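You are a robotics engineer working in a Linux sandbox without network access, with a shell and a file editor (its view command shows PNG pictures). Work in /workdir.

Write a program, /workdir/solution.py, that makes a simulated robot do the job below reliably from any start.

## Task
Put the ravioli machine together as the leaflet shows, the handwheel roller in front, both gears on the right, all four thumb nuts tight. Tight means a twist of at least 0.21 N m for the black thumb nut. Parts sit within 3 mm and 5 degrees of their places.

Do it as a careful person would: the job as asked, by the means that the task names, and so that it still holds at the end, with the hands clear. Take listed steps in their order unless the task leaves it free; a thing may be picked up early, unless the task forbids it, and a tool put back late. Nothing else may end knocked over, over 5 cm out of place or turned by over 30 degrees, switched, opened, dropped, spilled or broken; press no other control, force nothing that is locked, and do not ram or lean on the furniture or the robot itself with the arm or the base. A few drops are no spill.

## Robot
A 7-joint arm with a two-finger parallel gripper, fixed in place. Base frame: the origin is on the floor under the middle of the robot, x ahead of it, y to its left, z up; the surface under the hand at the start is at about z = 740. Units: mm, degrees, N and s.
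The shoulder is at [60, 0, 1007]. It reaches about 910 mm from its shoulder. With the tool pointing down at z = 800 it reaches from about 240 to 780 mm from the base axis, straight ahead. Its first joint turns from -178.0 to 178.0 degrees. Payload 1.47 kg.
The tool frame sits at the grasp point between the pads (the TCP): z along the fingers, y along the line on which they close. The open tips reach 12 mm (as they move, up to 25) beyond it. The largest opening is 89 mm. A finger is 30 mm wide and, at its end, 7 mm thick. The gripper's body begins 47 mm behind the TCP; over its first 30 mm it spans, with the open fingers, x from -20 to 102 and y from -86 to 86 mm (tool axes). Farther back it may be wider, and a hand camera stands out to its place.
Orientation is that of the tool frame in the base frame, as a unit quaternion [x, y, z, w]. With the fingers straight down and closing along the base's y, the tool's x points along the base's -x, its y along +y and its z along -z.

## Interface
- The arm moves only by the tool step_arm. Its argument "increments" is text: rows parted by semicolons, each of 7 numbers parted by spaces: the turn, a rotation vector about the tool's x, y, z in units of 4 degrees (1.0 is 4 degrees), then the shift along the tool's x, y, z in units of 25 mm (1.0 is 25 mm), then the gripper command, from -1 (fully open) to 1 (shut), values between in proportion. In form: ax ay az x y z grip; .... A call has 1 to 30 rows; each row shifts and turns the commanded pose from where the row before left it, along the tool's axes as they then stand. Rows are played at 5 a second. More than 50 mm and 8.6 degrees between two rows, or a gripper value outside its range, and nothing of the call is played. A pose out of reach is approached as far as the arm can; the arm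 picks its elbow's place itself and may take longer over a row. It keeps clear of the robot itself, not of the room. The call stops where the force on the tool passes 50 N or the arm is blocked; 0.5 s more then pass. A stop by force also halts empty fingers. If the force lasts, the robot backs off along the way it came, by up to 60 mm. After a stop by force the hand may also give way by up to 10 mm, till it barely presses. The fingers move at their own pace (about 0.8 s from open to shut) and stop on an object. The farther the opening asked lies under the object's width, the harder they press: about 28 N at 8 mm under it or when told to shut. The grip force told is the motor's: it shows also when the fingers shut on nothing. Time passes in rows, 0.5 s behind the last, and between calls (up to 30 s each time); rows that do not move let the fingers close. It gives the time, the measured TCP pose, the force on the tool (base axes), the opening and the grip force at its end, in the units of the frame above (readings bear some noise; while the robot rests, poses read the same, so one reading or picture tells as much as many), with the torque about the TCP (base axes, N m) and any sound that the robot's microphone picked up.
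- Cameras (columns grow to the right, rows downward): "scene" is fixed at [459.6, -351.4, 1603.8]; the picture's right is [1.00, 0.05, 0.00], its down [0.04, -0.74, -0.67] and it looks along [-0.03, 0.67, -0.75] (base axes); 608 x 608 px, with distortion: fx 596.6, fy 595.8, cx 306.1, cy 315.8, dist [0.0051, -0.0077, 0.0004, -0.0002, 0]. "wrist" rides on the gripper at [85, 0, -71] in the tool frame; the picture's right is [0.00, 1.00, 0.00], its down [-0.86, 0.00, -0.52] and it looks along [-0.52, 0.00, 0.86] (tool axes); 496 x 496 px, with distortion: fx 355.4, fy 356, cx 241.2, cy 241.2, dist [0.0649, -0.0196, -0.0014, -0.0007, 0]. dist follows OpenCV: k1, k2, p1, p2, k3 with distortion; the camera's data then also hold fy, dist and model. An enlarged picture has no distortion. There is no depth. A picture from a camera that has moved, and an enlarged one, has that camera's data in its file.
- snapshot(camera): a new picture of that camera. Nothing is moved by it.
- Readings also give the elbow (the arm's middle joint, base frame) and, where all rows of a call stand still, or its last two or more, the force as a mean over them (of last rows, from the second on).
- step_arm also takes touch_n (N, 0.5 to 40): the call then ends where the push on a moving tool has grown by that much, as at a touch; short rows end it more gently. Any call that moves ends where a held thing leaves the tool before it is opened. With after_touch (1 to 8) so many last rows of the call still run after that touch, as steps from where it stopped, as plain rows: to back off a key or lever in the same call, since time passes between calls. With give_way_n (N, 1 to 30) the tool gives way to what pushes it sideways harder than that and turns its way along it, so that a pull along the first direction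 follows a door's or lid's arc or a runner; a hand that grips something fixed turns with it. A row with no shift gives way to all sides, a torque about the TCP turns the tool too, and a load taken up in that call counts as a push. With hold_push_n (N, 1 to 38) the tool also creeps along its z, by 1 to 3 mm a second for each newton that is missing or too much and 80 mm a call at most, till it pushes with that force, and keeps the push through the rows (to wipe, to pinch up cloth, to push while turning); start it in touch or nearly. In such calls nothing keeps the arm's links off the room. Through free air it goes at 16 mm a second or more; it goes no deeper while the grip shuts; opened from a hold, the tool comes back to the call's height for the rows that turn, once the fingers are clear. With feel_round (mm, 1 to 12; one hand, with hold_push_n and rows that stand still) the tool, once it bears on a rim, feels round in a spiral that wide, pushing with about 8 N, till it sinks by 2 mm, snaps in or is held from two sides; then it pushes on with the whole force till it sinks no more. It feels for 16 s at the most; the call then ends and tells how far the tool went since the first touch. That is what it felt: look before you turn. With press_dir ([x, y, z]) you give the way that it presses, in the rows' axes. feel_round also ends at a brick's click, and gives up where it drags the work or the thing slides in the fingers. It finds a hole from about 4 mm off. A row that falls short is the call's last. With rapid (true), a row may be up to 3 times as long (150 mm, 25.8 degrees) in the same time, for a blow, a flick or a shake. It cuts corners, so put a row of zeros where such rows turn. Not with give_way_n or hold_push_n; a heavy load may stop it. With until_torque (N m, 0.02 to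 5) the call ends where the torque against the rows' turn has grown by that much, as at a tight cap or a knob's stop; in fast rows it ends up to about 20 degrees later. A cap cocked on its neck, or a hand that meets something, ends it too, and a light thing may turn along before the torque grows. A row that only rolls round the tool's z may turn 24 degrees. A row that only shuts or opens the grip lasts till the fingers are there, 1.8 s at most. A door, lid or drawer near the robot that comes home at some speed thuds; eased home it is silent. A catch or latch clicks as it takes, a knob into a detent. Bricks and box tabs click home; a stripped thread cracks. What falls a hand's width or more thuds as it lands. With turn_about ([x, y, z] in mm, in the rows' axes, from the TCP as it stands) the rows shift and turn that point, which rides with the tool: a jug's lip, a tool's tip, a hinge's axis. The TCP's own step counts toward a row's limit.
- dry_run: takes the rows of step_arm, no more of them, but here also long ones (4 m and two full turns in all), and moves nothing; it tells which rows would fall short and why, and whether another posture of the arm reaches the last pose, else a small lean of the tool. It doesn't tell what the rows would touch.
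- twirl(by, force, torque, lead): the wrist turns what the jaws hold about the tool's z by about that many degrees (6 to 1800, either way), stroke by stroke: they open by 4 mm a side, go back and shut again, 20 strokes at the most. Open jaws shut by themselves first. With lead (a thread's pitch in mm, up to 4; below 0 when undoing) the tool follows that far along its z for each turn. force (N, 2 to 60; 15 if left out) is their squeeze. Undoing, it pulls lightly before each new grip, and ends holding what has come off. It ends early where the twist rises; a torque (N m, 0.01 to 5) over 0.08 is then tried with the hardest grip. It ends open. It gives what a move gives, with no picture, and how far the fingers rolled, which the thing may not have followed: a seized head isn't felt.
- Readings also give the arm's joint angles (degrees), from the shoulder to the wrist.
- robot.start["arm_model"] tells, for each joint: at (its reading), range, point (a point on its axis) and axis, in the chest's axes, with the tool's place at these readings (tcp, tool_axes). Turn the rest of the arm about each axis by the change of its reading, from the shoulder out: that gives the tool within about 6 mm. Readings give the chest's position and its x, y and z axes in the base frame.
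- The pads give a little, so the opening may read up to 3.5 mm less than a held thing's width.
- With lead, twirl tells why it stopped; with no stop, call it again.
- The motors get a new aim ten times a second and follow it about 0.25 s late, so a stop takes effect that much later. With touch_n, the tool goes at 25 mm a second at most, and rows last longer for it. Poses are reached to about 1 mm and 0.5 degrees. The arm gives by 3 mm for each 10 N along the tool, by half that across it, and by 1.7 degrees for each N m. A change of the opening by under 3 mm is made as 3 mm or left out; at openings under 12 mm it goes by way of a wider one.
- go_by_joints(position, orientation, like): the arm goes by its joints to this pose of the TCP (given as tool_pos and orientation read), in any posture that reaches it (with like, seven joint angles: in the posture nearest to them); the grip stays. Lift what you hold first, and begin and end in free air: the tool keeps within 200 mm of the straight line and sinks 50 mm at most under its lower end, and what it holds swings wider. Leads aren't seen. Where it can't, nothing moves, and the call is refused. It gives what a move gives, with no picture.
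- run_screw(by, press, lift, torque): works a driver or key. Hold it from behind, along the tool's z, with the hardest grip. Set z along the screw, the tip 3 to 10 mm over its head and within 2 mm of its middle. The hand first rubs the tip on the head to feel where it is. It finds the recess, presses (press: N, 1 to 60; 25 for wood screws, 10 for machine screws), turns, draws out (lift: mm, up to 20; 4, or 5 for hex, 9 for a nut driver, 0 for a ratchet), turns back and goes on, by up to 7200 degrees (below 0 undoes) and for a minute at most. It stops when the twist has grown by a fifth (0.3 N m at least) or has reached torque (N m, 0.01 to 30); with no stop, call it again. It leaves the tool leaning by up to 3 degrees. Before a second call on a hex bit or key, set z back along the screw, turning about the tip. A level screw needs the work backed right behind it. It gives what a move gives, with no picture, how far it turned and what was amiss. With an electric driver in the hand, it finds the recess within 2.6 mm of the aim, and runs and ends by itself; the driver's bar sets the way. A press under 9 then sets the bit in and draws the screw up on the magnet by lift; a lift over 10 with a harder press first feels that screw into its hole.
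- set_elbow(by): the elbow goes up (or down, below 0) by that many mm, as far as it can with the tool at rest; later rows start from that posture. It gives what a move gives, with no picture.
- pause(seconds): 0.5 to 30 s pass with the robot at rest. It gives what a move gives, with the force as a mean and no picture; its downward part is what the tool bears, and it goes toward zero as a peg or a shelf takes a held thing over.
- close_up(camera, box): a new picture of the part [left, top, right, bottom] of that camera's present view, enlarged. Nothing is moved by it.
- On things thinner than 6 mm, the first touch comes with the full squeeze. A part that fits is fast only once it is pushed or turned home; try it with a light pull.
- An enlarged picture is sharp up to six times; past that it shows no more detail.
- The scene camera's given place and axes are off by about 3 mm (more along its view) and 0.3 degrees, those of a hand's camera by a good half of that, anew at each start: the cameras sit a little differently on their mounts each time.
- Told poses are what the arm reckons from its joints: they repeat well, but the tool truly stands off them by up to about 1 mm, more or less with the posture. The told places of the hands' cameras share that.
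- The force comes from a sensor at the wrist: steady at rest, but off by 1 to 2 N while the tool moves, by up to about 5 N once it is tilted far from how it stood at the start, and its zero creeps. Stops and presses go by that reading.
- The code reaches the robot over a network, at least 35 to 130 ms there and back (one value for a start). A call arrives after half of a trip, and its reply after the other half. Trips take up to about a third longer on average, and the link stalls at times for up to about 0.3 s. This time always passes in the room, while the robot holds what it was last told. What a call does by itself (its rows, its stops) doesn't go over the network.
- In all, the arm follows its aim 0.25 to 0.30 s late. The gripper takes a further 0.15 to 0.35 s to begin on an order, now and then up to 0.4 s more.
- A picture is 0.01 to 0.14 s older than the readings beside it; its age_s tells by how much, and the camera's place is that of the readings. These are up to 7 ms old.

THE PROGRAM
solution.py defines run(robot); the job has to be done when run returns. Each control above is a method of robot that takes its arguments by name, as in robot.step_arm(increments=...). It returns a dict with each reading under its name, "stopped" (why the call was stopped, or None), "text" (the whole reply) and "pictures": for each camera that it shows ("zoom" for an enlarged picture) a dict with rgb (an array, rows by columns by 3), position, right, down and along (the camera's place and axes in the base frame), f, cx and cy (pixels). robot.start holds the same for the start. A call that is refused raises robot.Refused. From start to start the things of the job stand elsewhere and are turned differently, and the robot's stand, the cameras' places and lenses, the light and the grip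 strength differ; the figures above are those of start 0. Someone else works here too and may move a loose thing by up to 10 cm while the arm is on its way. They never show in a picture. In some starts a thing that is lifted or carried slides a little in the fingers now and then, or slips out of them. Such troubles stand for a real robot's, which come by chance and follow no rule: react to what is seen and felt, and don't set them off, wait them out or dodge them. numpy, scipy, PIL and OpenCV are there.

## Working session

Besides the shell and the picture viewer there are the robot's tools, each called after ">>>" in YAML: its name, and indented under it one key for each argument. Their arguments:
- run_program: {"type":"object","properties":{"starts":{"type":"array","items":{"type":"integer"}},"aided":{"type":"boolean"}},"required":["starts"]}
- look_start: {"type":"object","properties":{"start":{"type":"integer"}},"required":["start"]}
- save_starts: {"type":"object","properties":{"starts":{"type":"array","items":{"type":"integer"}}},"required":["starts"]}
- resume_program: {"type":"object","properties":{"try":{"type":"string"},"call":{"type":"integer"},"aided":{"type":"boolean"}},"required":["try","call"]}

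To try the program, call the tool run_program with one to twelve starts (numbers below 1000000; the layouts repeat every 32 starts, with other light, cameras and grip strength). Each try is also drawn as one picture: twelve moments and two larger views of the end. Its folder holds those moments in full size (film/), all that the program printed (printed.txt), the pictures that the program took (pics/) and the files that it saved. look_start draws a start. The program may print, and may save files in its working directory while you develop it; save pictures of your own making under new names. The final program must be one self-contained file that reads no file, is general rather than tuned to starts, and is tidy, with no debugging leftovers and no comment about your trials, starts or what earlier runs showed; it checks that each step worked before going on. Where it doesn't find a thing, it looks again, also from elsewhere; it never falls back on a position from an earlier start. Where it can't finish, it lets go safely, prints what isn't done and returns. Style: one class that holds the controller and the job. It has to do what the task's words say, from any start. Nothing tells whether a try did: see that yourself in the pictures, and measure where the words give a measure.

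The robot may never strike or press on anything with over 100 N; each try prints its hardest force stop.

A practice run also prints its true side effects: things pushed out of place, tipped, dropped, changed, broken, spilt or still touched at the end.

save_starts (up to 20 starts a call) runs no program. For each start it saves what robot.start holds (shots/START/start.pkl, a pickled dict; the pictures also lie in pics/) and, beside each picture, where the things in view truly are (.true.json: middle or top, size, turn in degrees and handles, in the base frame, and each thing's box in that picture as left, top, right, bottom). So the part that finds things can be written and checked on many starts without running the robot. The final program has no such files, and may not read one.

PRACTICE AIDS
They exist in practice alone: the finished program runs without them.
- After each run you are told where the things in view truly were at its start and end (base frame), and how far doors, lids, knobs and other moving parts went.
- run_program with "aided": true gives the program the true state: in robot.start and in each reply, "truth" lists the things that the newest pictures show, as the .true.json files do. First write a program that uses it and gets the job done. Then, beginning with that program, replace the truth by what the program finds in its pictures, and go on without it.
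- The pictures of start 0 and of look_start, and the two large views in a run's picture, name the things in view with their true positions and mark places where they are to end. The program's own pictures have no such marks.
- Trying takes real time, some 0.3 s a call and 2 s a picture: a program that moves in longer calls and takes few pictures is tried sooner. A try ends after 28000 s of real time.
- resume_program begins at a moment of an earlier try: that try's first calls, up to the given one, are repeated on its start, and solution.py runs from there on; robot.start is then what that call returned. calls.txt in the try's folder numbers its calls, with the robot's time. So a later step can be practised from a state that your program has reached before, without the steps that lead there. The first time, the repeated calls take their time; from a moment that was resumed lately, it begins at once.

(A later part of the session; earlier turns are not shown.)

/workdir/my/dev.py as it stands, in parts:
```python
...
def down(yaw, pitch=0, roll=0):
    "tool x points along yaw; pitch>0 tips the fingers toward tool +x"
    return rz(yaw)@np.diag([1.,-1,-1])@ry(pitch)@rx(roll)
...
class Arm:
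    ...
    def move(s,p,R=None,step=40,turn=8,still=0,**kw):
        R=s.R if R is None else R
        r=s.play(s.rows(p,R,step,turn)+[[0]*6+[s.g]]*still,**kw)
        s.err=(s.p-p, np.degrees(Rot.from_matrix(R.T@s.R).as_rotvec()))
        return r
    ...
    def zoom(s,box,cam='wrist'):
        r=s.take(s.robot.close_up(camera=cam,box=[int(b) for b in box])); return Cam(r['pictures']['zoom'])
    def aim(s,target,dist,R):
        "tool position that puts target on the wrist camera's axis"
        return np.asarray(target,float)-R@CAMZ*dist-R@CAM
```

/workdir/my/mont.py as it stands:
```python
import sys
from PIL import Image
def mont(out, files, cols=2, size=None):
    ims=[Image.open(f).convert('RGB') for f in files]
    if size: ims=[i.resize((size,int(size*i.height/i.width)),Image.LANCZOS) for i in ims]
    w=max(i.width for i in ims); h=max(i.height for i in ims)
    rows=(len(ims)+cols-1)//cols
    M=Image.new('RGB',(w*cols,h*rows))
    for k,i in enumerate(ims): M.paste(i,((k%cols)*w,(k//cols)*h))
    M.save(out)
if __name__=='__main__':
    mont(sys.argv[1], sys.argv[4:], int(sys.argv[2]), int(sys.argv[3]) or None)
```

View /workdir/my/a.png

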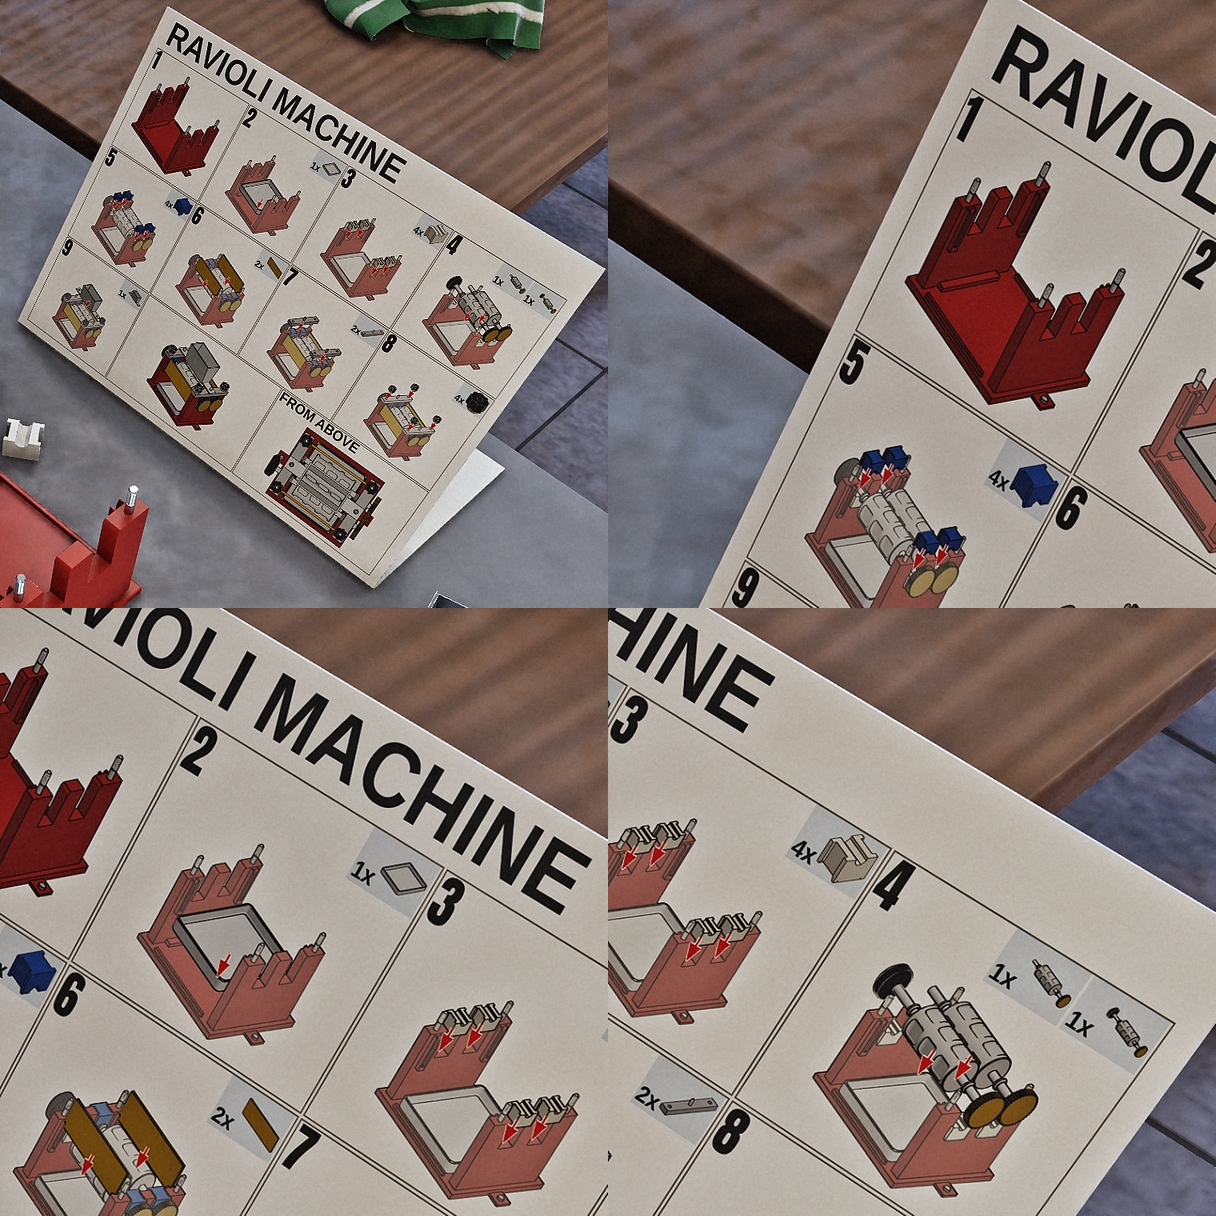

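View /workdir/my/b.png

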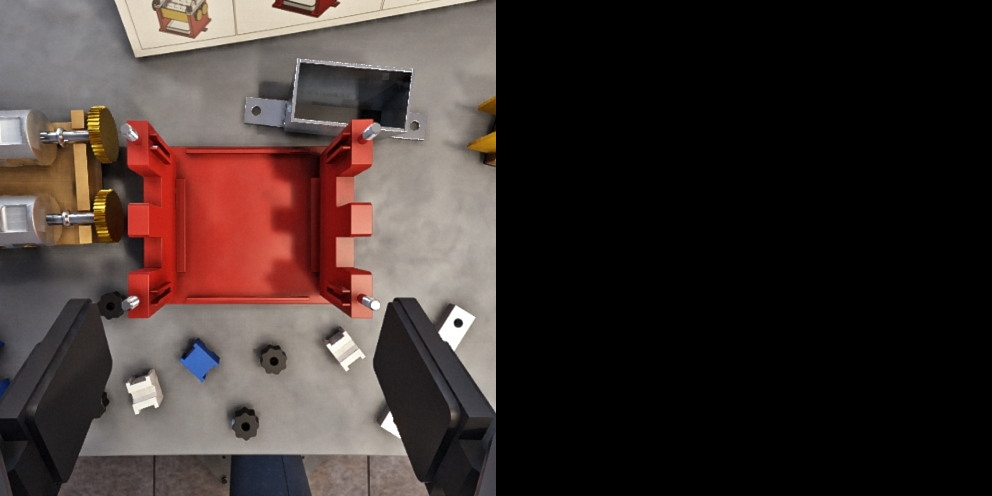

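```bash
cd /workdir && P=runs/004_start6/pics; python3 my/mont.py my/a.png 2 0 $P/009_*.png $P/014_*.png $P/019_*.png $P/024_*.png; cat $P/009_zoom.json; cat $P/008_wrist.json
```

```text
{"position": [535.8, 55.9, 1130.5], "right": [0.0015, -1.0, -0.0016], "down": [-1.0, -0.0015, 0.0053], "along": [-0.0053, 0.0016, -1.0], "f": 593.9, "cx": 246.4, "cy": 249.4, "age_s": 0.026}{"position": [535.8, 55.9, 1130.5], "right": [0.0015, -1.0, -0.0016], "down": [-1.0, -0.0015, 0.0053], "along": [-0.0053, 0.0016, -1.0], "f": 355.4, "cx": 241.2, "cy": 241.2, "fy": 356.0, "dist": [0.0649, -0.0196, -0.0014, -0.0007, 0], "model": "radial", "age_s": 0.036}
```

View /workdir/my/a.png

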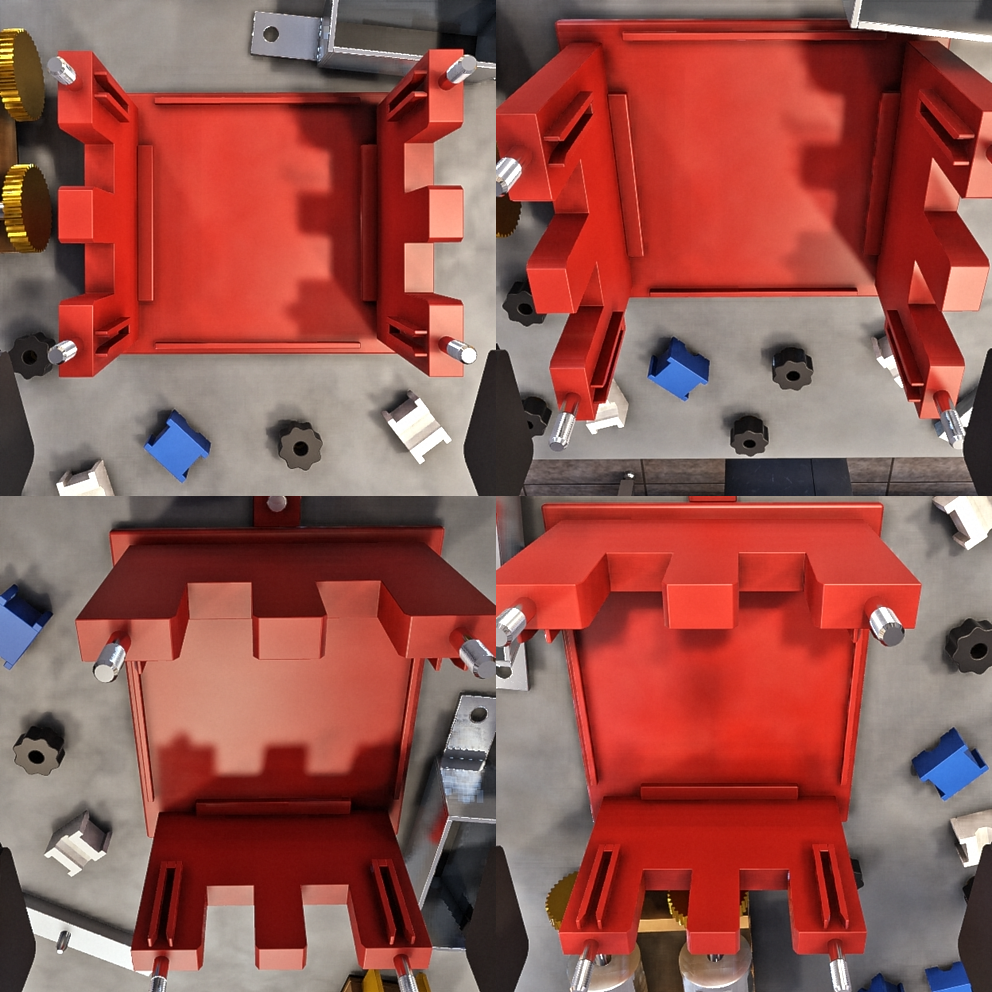

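```bash
cd /workdir && cat > solution.py <<'EOF'
import sys; sys.path.insert(0,'/workdir/my')
from dev import *
def run(robot):
    a=Arm(robot)
    a.move([430,200,1060],down(90)); a.move([430,200,1060],down(0))
    log=[]
    def view(name,T,yaw,pitch,d,size):
        R=down(yaw,pitch); p=a.aim(T,d,R)
        mid=(a.p+p)/2; mid[2]=max(mid[2],960)
        a.move(mid,Rot.from_matrix([a.R,R]).mean().as_matrix())
        r=a.move(p,R,still=2)
        h=min(235,355*size/2/d)
        c=a.zoom([241-h,241-h,241+h,241+h])
        cv2.imwrite(f'v{len(log):02d}_{name}.png',c.rgb[:,:,::-1])
        q=dict(r=None)
        pic={k:(np.asarray(v).tolist()) for k,v in a.r['pictures']['zoom'].items() if k!='rgb'}
        pic['tool_pos']=a.p.tolist(); pic['tool_R']=a.R.tolist()
        json.dump(pic,open(f'v{len(log):02d}_{name}.json','w'))
        log.append(name); print(name,yaw,pitch,a.err,r['joint angles'])
    F=np.array([546,56,830.])
    for yaw,pitch in ((0,31),(60,10),(130,0),(-60,10),(-130,0)):
        view('frame',F,yaw,pitch,330,290)
    L=F+[0,85,10]; Rr=F+[0,-85,10]
    view('frameL',L,-90,-15,250,190); view('frameL',L,90,-15,250,190); view('frameL',L,0,31,230,190)
    view('frameR',Rr,90,-15,250,190); view('frameR',Rr,-90,-15,250,190); view('frameR',Rr,0,31,230,190)
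    for yaw,pitch in ((0,31),(130,-20),(-120,-20)):
        view('white',[392,516,751],yaw,pitch,200,60)
    for yaw,pitch in ((0,31),(120,-20),(-150,-20)):
        view('blue',[549,553,751],yaw,pitch,200,60)
    for yaw,pitch in ((0,31),(90,0),(-90,10),(160,-20)):
        view('rollers',[590,300,776],yaw,pitch,300,290)
    view('rollers',[590,380,776],0,31,220,160);view('rollers',[590,215,776],0,31,220,160)
    for yaw,pitch in ((0,31),(-90,10),(90,20)):
        view('hopper',[664,-44,772],yaw,pitch,300,230)
    for yaw,pitch in ((0,31),(-90,0),(-160,-15)):
        view('guards',[633,-258,771],yaw,pitch,260,190)
    for yaw,pitch in ((0,31),(-90,0),(-150,-20)):
        view('bar',[432,-284,750],yaw,pitch,220,170)
    for yaw,pitch in ((-40,31),(-140,-15),(40,-15)):
        view('pan',[514,-460,750],yaw,pitch,260,220)
    for yaw,pitch in ((0,31),(-120,-20),(120,-20)):
        view('nut',[345,50,750],yaw,pitch,200,70)
EOF
```

```text
(no output)
```

>>> run_program:
  starts: [6]
  aided: true

```text
start 6: the program ran to its end; ended at 165 s after 116 calls; force stops 0; side effects: none; picture: runs/005_start6/film.png
truly, at the start (base frame, mm): white lower bearing middle [363.0, 374.0, 751.0], turned 22.0 degrees; blue upper bearing middle [367.0, 314.0, 751.0], turned -70.0 degrees; white lower bearing middle [375.0, 159.0, 751.0], turned -72.0 degrees; blue upper bearing middle [549.0, 553.0, 751.0], turned -67.0 degrees; white lower bearing middle [392.0, 516.0, 751.0], turned -4.0 degrees; blue upper bearing middle [422.0, 333.0, 751.0], turned -33.0 degrees; white lower bearing middle [420.0, -51.0, 751.0], turned -53.0 degrees; blue upper bearing middle [407.0, 101.0, 751.0], turned 137.0 degrees; handwheel roller middle [552.0, 303.0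, 776.0], turned -87.0 degrees; plain roller middle [632.0, 293.0, 776.0], turned -87.0 degrees; catch pan middle [514.0, -460.0, 750.0], turned -55.0 degrees; yellow finger guard middle [614.0, -253.0, 771.0], turned -104.0 degrees; clamp bar middle [432.0, -284.0, 754.0], turned -58.0 degrees; yellow finger guard middle [653.0, -263.0, 771.0], turned -104.0 degrees; clamp bar middle [396.0, -138.0, 754.0], turned -122.0 degrees; filling hopper middle [664.0, -44.0, 772.0], turned 84.0 degrees
truly, at the end (base frame, mm): white lower bearing middle [375.0, 159.0, 751.0], turned -72.0 degrees; blue upper bearing middle [549.0, 553.0, 751.0], turned -67.0 degrees; blue upper bearing middle [422.0, 333.0, 751.0], turned -33.0 degrees; white lower bearing middle [420.0, -51.0, 751.0], turned -53.0 degrees; blue upper bearing middle [407.0, 101.0, 751.0], turned 137.0 degrees; handwheel roller middle [552.0, 303.0, 776.0], turned -87.0 degrees; plain roller middle [632.0, 293.0, 776.0], turned -87.0 degrees; catch pan middle [514.0, -460.0, 750.0], turned -55.0 degrees; yellow finger guard middle [614.0, -253.0, 771.0], turned -104.0 degrees; clamp bar middle [432.0, -284.0, 754.0], turned -58.0 degrees; yellow finger guard middle [653.0, -263.0, 771.0], turned -104.0 degrees; clamp bar middle [396.0, -138.0, 754.0], turned -122.0 degrees; filling hopper middle [664.0, -44.0, 772.0], turned 84.0 degrees; black thumb nut middle [362.0, 213.0, 749.0], turned 132.0 degrees; black thumb nut middle [465.0, 194.0, 749.0], turned -98.0 degrees; black thumb nut middle [341.0, 53.0, 749.0], turned -85.0 degrees
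 array([ -9.46, -11.59,  99.71])) [-4.8, 69.5, 91.9, 89.3, -87.4, 88.0, -175.2]
rollers 90 0 (array([ 0.3 , -0.61, -0.17]), array([ 0.,  0., -0.])) [-1.5, 65.9, 87.4, 61.4, -67.5, 99.2, -28.9]
rollers -90 10 (array([-0.4 , 16.96, -1.07]), array([-2.89, -0.07, 34.  ])) [-6.8, 77.4, 109.6, 65.3, -88.5, 122.1, -175.3]
rollers 160 -20 (array([-0.19, -0.39,  0.82]), array([ 0.05, -0.02, -0.24])) [-16.5, 82.7, 109.1, 110.0, -95.6, 113.3, -70.0]
rollers 0 31 (array([-0.47,  0.5 , -0.36]), array([ 0.39,  0.21, -0.13])) [-14.2, 97.5, 108.0, 108.6, -124.5, 107.7, 82.0]
rollers 0 31 (array([0.03, 0.1 , 0.84]), array([-0.05,  0.1 , -0.25])) [-45.5, 97.5, 106.8, 130.0, -116.7, 102.2, 75.6]
hopper 0 31 (array([-1.46, -0.4 ,  0.64]), array([-0.36,  0.21,  0.02])) [-73.0, 98.2, 116.2, 121.3, -106.2, 94.4, 41.8]
hopper -90 10 (array([0.6 , 0.06, 0.03]), array([ 0.02, -0.26, -0.24])) [-44.9, 84.2, 116.7, 76.1, -100.5, 122.2, 117.3]
hopper 90 20 (array([-0.7 ,  0.  ,  0.57]), array([-0.08,  0.12, -0.01])) [-48.8, 91.6, 123.4, 72.7, -82.4, 112.6, -60.9]
guards 0 31 (array([-0.51,  0.1 ,  0.24]), array([-0.03,  0.21,  0.11])) [-96.9, 97.2, 107.9, 114.5, -98.0, 79.2, 16.0]
guards -90 0 (array([-0.1 , -0.23, -0.31]), array([ 0.08,  0.57, -0.16])) [-65.3, 79.9, 103.0, 65.1, -86.7, 105.8, 91.2]
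guards -160 -15 (array([-0.27,  0.27, -0.01]), array([-0.01, -0.07,  0.13])) [-94.4, 92.5, 108.8, 103.7, -85.2, 94.1, 169.8]
bar 0 31 (array([0.23, 0.2 , 0.24]), array([ 0.08, -0.15,  0.14])) [-141.2, 98.4, 97.5, 143.9, -90.2, 70.4, 2.5]
bar -90 0 (array([ 0.4 ,  0.73, -0.34]), array([ 0.08,  0.24, -0.4 ])) [-111.5, 71.2, 95.9, 116.2, -70.8, 86.8, 94.7]
bar -150 -20 (array([ 0.3 ,  0.19, -1.2 ]), array([ 0.19, -0.19, -0.53])) [-135.1, 79.0, 94.4, 129.7, -66.6, 70.0, 141.6]
pan -40 31 (array([-0.03, -0.53, -0.76]), array([0.03, 0.2 , 0.34])) [-116.8, 77.3, 94.6, 114.5, -97.2, 64.8, 43.3]
pan -140 -15 (array([-0.14, -0.23,  0.29]), array([-0.2 , -0.25,  0.01])) [-98.1, 77.5, 90.3, 68.6, -64.1, 89.4, 111.5]
pan 40 -15 (array([-87.96, -69.67,  44.39]), array([ 29.87,   0.34, 112.19])) [-62.1, 71.6, 75.5, 23.0, -60.0, 112.9, 39.5]
nut 0 31 (array([ 33.86, -97.5 ,  42.84]), array([-2.1 , -7.12, 14.44])) [-171.7, 56.8, 148.8, 177.7, -37.1, 35.5, 26.3]
nut -120 -20 (array([ 1.31, -4.37, 16.86]), array([ 0.42,  1.55, -7.53])) [-157.4, 49.7, 135.3, 173.1, -22.7, 42.2, 117.0]
nut 120 -20 (array([  1.91, -58.43, 100.86]), array([-23.96,  -1.15, -71.73])) [-168.3, 64.3, 175.2, 172.8, -5.2, 51.7, 175.4]
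```

```bash
cd /workdir && ls runs/005_start6 | tr '\n' ' '; cut -c1-150 runs/005_start6/printed.txt | head -24; P=runs/005_start6; python3 my/mont.py my/a.png 3 0 $P/v0[5-9]_*.png $P/v10_*.png; python3 my/mont.py my/b.png 3 0 $P/v1[1-9]_*.png
```

```text
calls.txt film film.png pics printed.txt solution.py v00_frame.json v00_frame.png v01_frame.json v01_frame.png v02_frame.json v02_frame.png v03_frame.json v03_frame.png v04_frame.json v04_frame.png v05_frameL.json v05_frameL.png v06_frameL.json v06_frameL.png v07_frameL.json v07_frameL.png v08_frameR.json v08_frameR.png v09_frameR.json v09_frameR.png v10_frameR.json v10_frameR.png v11_white.json v11_white.png v12_white.json v12_white.png v13_white.json v13_white.png v14_blue.json v14_blue.png v15_blue.json v15_blue.png v16_blue.json v16_blue.png v17_rollers.json v17_rollers.png v18_rollers.json v18_rollers.png v19_rollers.json v19_rollers.png v20_rollers.json v20_rollers.png v21_rollers.json v21_rollers.png v22_rollers.json v22_rollers.png v23_hopper.json v23_hopper.png v24_hopper.json v24_hopper.png v25_hopper.json v25_hopper.png v26_guards.json v26_guards.png v27_guards.json v27_guards.png v28_guards.json v28_guards.png v29_bar.json v29_bar.png v30_bar.json v30_bar.png v31_bar.json v31_bar.png v32_pan.json v32_pan.png v33_pan.json v33_pan.png v34_pan.json v34_pan.png v35_nut.json v35_nut.png v36_nut.json v36_nut.png v37_nut.json v37_nut.png frame 0 31 (array([ 0.01,  0.2 , -0.46]), array([ 0.06, -0.15, -0.22])) [15.9, -26.4, -6.8, 139.4, -12.8, 36.8, 16.9]
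frame 60 10 (array([0.48, 0.69, 0.04]), array([ 0.02,  0.08, -0.13])) [30.3, 2.8, -23.5, 101.5, 9.7, 70.1, -56.0]
frame 130 0 (array([0.23, 0.16, 0.33]), array([ 0.21, -0.1 , -0.1 ])) [34.2, -6.3, -17.5, 111.1, -2.1, 74.9, -112.7]
frame -60 10 (array([-31.12,  40.91,  -5.76]), array([-5.97, -0.75, 66.95])) [142.8, -87.5, -45.7, 93.9, -87.8, 140.6, -175.7]
frame -130 0 (array([-0.37,  0.84,  0.33]), array([-0.2 ,  0.16,  0.2 ])) [131.0, -97.1, -37.9, 105.7, -80.9, 142.1, -171.9]
frameL -90 -15 (array([-50.1 , -61.74,  66.43]), array([ 4.59, 12.78, 35.52])) [142.3, -105.9, -27.2, 106.8, -91.1, 152.2, -175.3]
frameL 90 -15 (array([-0.5 ,  0.34,  0.73]), array([ 0.14,  0.05, -0.18])) [166.5, -91.6, -54.3, 87.2, -100.9, 139.6, -23.0]
frameL 0 31 (array([ 0.32, -0.5 ,  0.84]), array([-0.16,  0.1 , -0.28])) [123.4, -97.6, -59.5, 138.7, -104.1, 109.0, 71.2]
frameR 90 -15 (array([ 0.5 , -0.76, -0.77]), array([-0.08,  0.13,  0.01])) [133.2, -83.9, -62.9, 103.6, -85.7, 127.3, -33.5]
frameR -90 -15 (array([ 0.5 , 47.46, -0.47]), array([13.8 , -0.12, 51.97])) [106.1, -101.3, -55.5, 116.9, -85.8, 110.7, -175.5]
frameR 0 31 (array([ 35.82, -31.4 ,   1.74]), array([-20.3 , -18.62, 144.3 ])) [111.2, -107.6, -49.9, 117.0, -90.9, 118.2, -175.1]
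white 0 31 (array([ 188.26, -573.6 ,  118.84]), array([-20.81, -18.6 , 143.72])) [110.5, -106.6, -51.0, 117.2, -90.0, 117.4, -175.1]
white 130 -20 (array([-0.65,  0.41, -0.34]), array([-0.25,  0.05,  0.16])) [86.5, 50.7, -30.0, 69.8, 4.8, 72.1, -67.0]
white -120 -20 (array([ 0.81, -0.67, -0.04]), array([ 0.01,  0.09, -0.31])) [38.8, 18.3, 17.4, 125.1, -11.4, 17.8, -175.7]
blue 0 31 (array([-104.94,  -58.8 ,   58.94]), array([ -8.54, -22.11,  88.13])) [-3.3, 73.3, 95.8, 99.4, -84.7, 85.8, -175.5]
blue 120 -20 (array([-34.59, -31.23,  70.66]), array([ -9.4 ,  -3.55, -42.82])) [52.2, 75.4, 71.9, 18.6, -90.5, 102.5, -98.7]
blue -150 -20 (array([-0.87, -0.19,  0.26]), array([ 0.14,  0.25, -0.16])) [3.9, 78.6, 85.8, 84.6, -95.4, 76.8, -119.8]
rollers 0 31 (array([-33.66, 149.6 , -50.56]), array([ -9.46, -11.59,  99.71])) [-4.8, 69.5, 91.9, 89.3, -87.4, 88.0, -175.2]
rollers 90 0 (array([ 0.3 , -0.61, -0.17]), array([ 0.,  0., -0.])) [-1.5, 65.9, 87.4, 61.4, -67.5, 99.2, -28.9]
rollers -90 10 (array([-0.4 , 16.96, -1.07]), array([-2.89, -0.07, 34.  ])) [-6.8, 77.4, 109.6, 65.3, -88.5, 122.1, -175.3]
rollers 160 -20 (array([-0.19, -0.39,  0.82]), array([ 0.05, -0.02, -0.24])) [-16.5, 82.7, 109.1, 110.0, -95.6, 113.3, -70.0]
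rollers 0 31 (array([-0.47,  0.5 , -0.36]), array([ 0.39,  0.21, -0.13])) [-14.2, 97.5, 108.0, 108.6, -124.5, 107.7, 82.0]
rollers 0 31 (array([0.03, 0.1 , 0.84]), array([-0.05,  0.1 , -0.25])) [-45.5, 97.5, 106.8, 130.0, -116.7, 102.2, 75.6]
hopper 0 31 (array([-1.46, -0.4 ,  0.64]), array([-0.36,  0.21,  0.02])) [-73.0, 98.2, 116.2, 121.3, -106.2, 94.4, 41.8]
```

View /workdir/my/a.png

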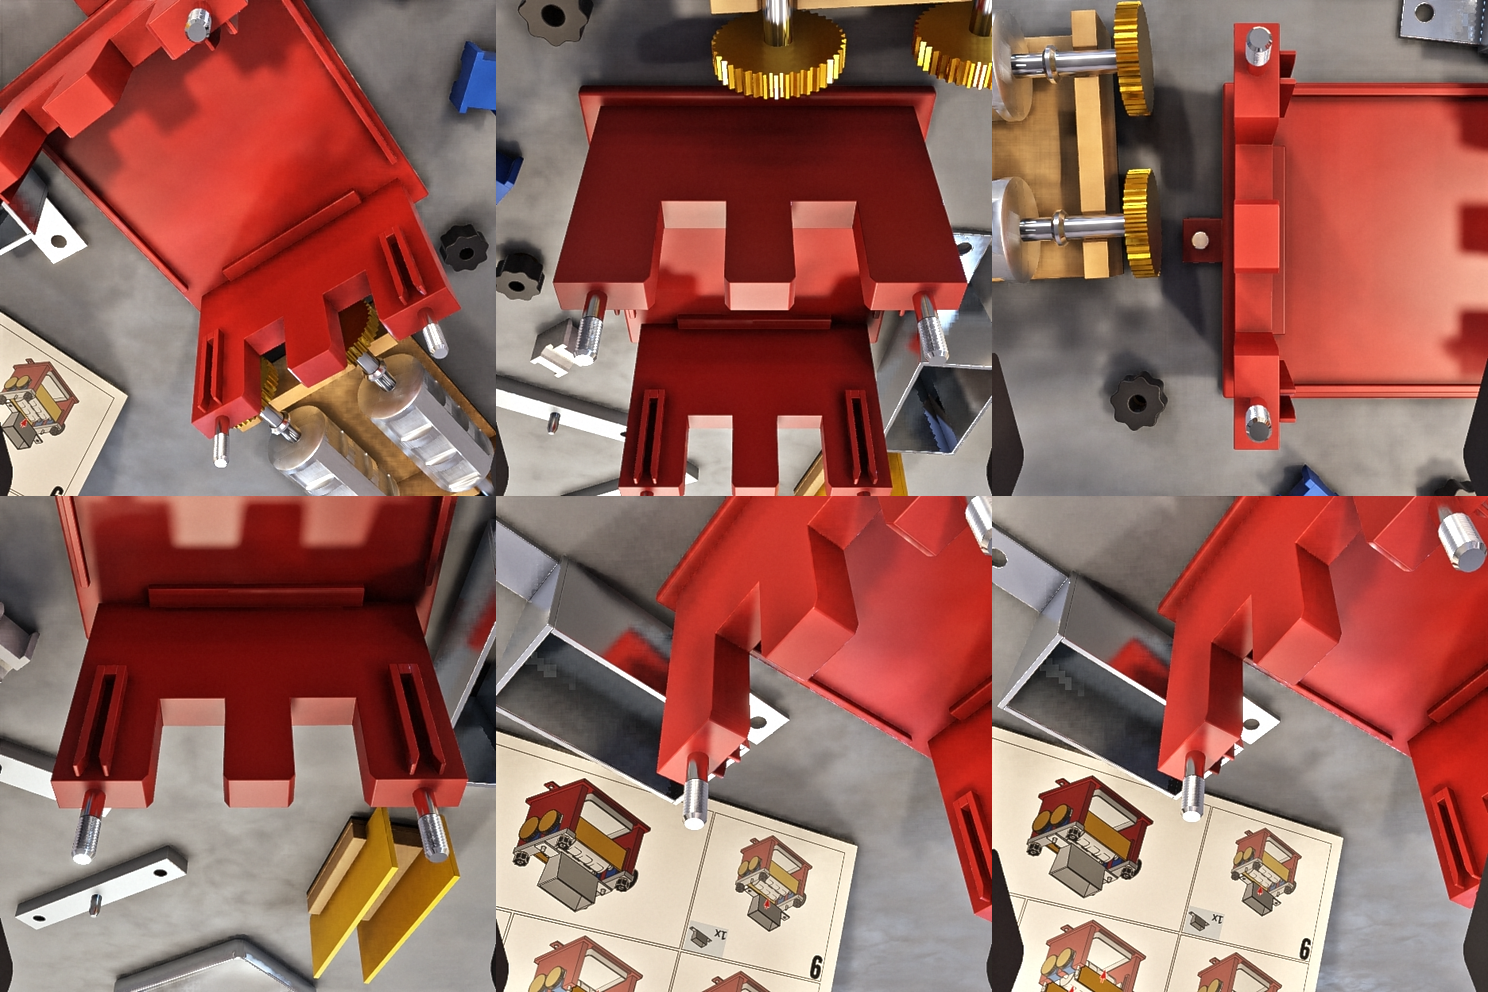

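View /workdir/my/b.png

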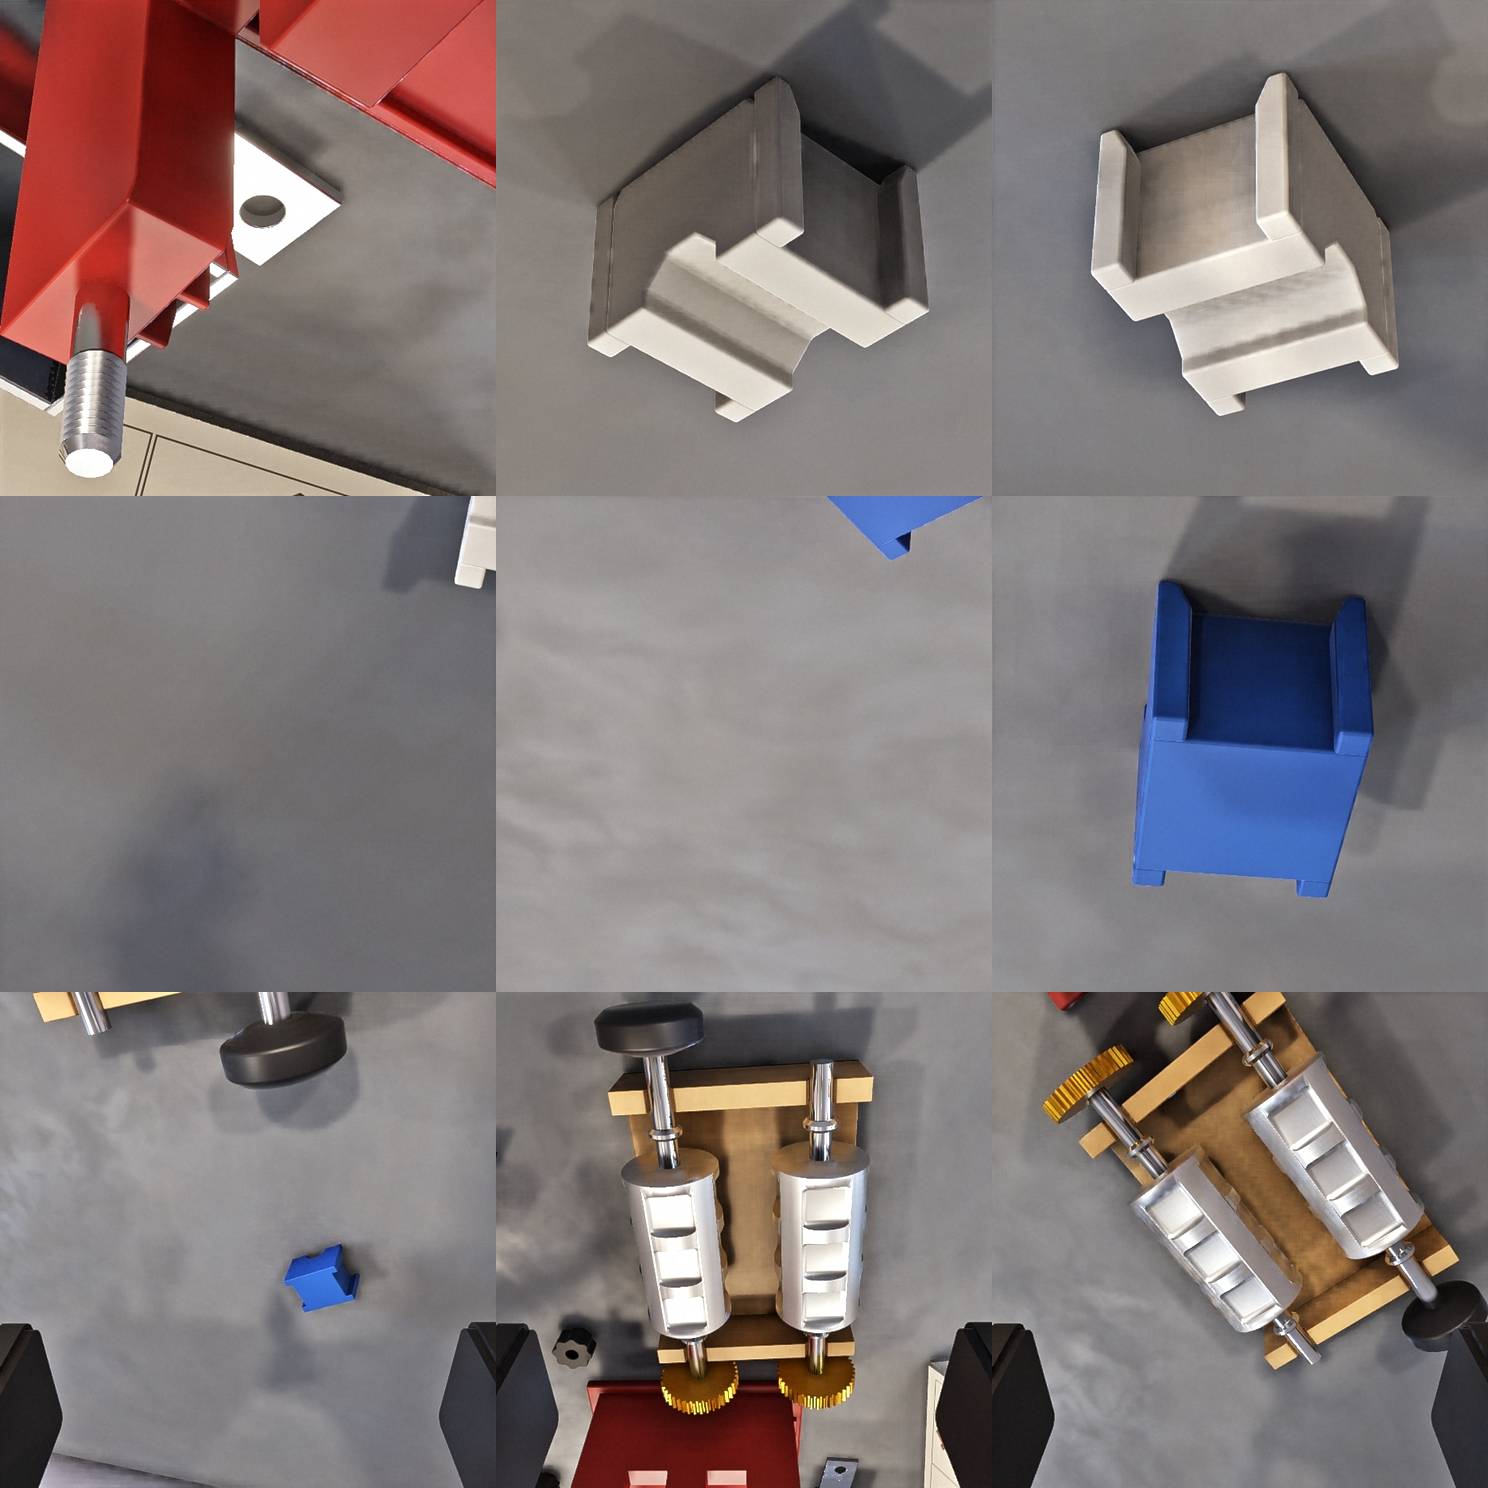

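```bash
cd /workdir && P=runs/005_start6; python3 my/mont.py my/a.png 3 0 $P/v2[0-8]_*.png; python3 my/mont.py my/b.png 3 0 $P/v29_*.png $P/v3[0-7]_*.png
```

```text
(no output)
```

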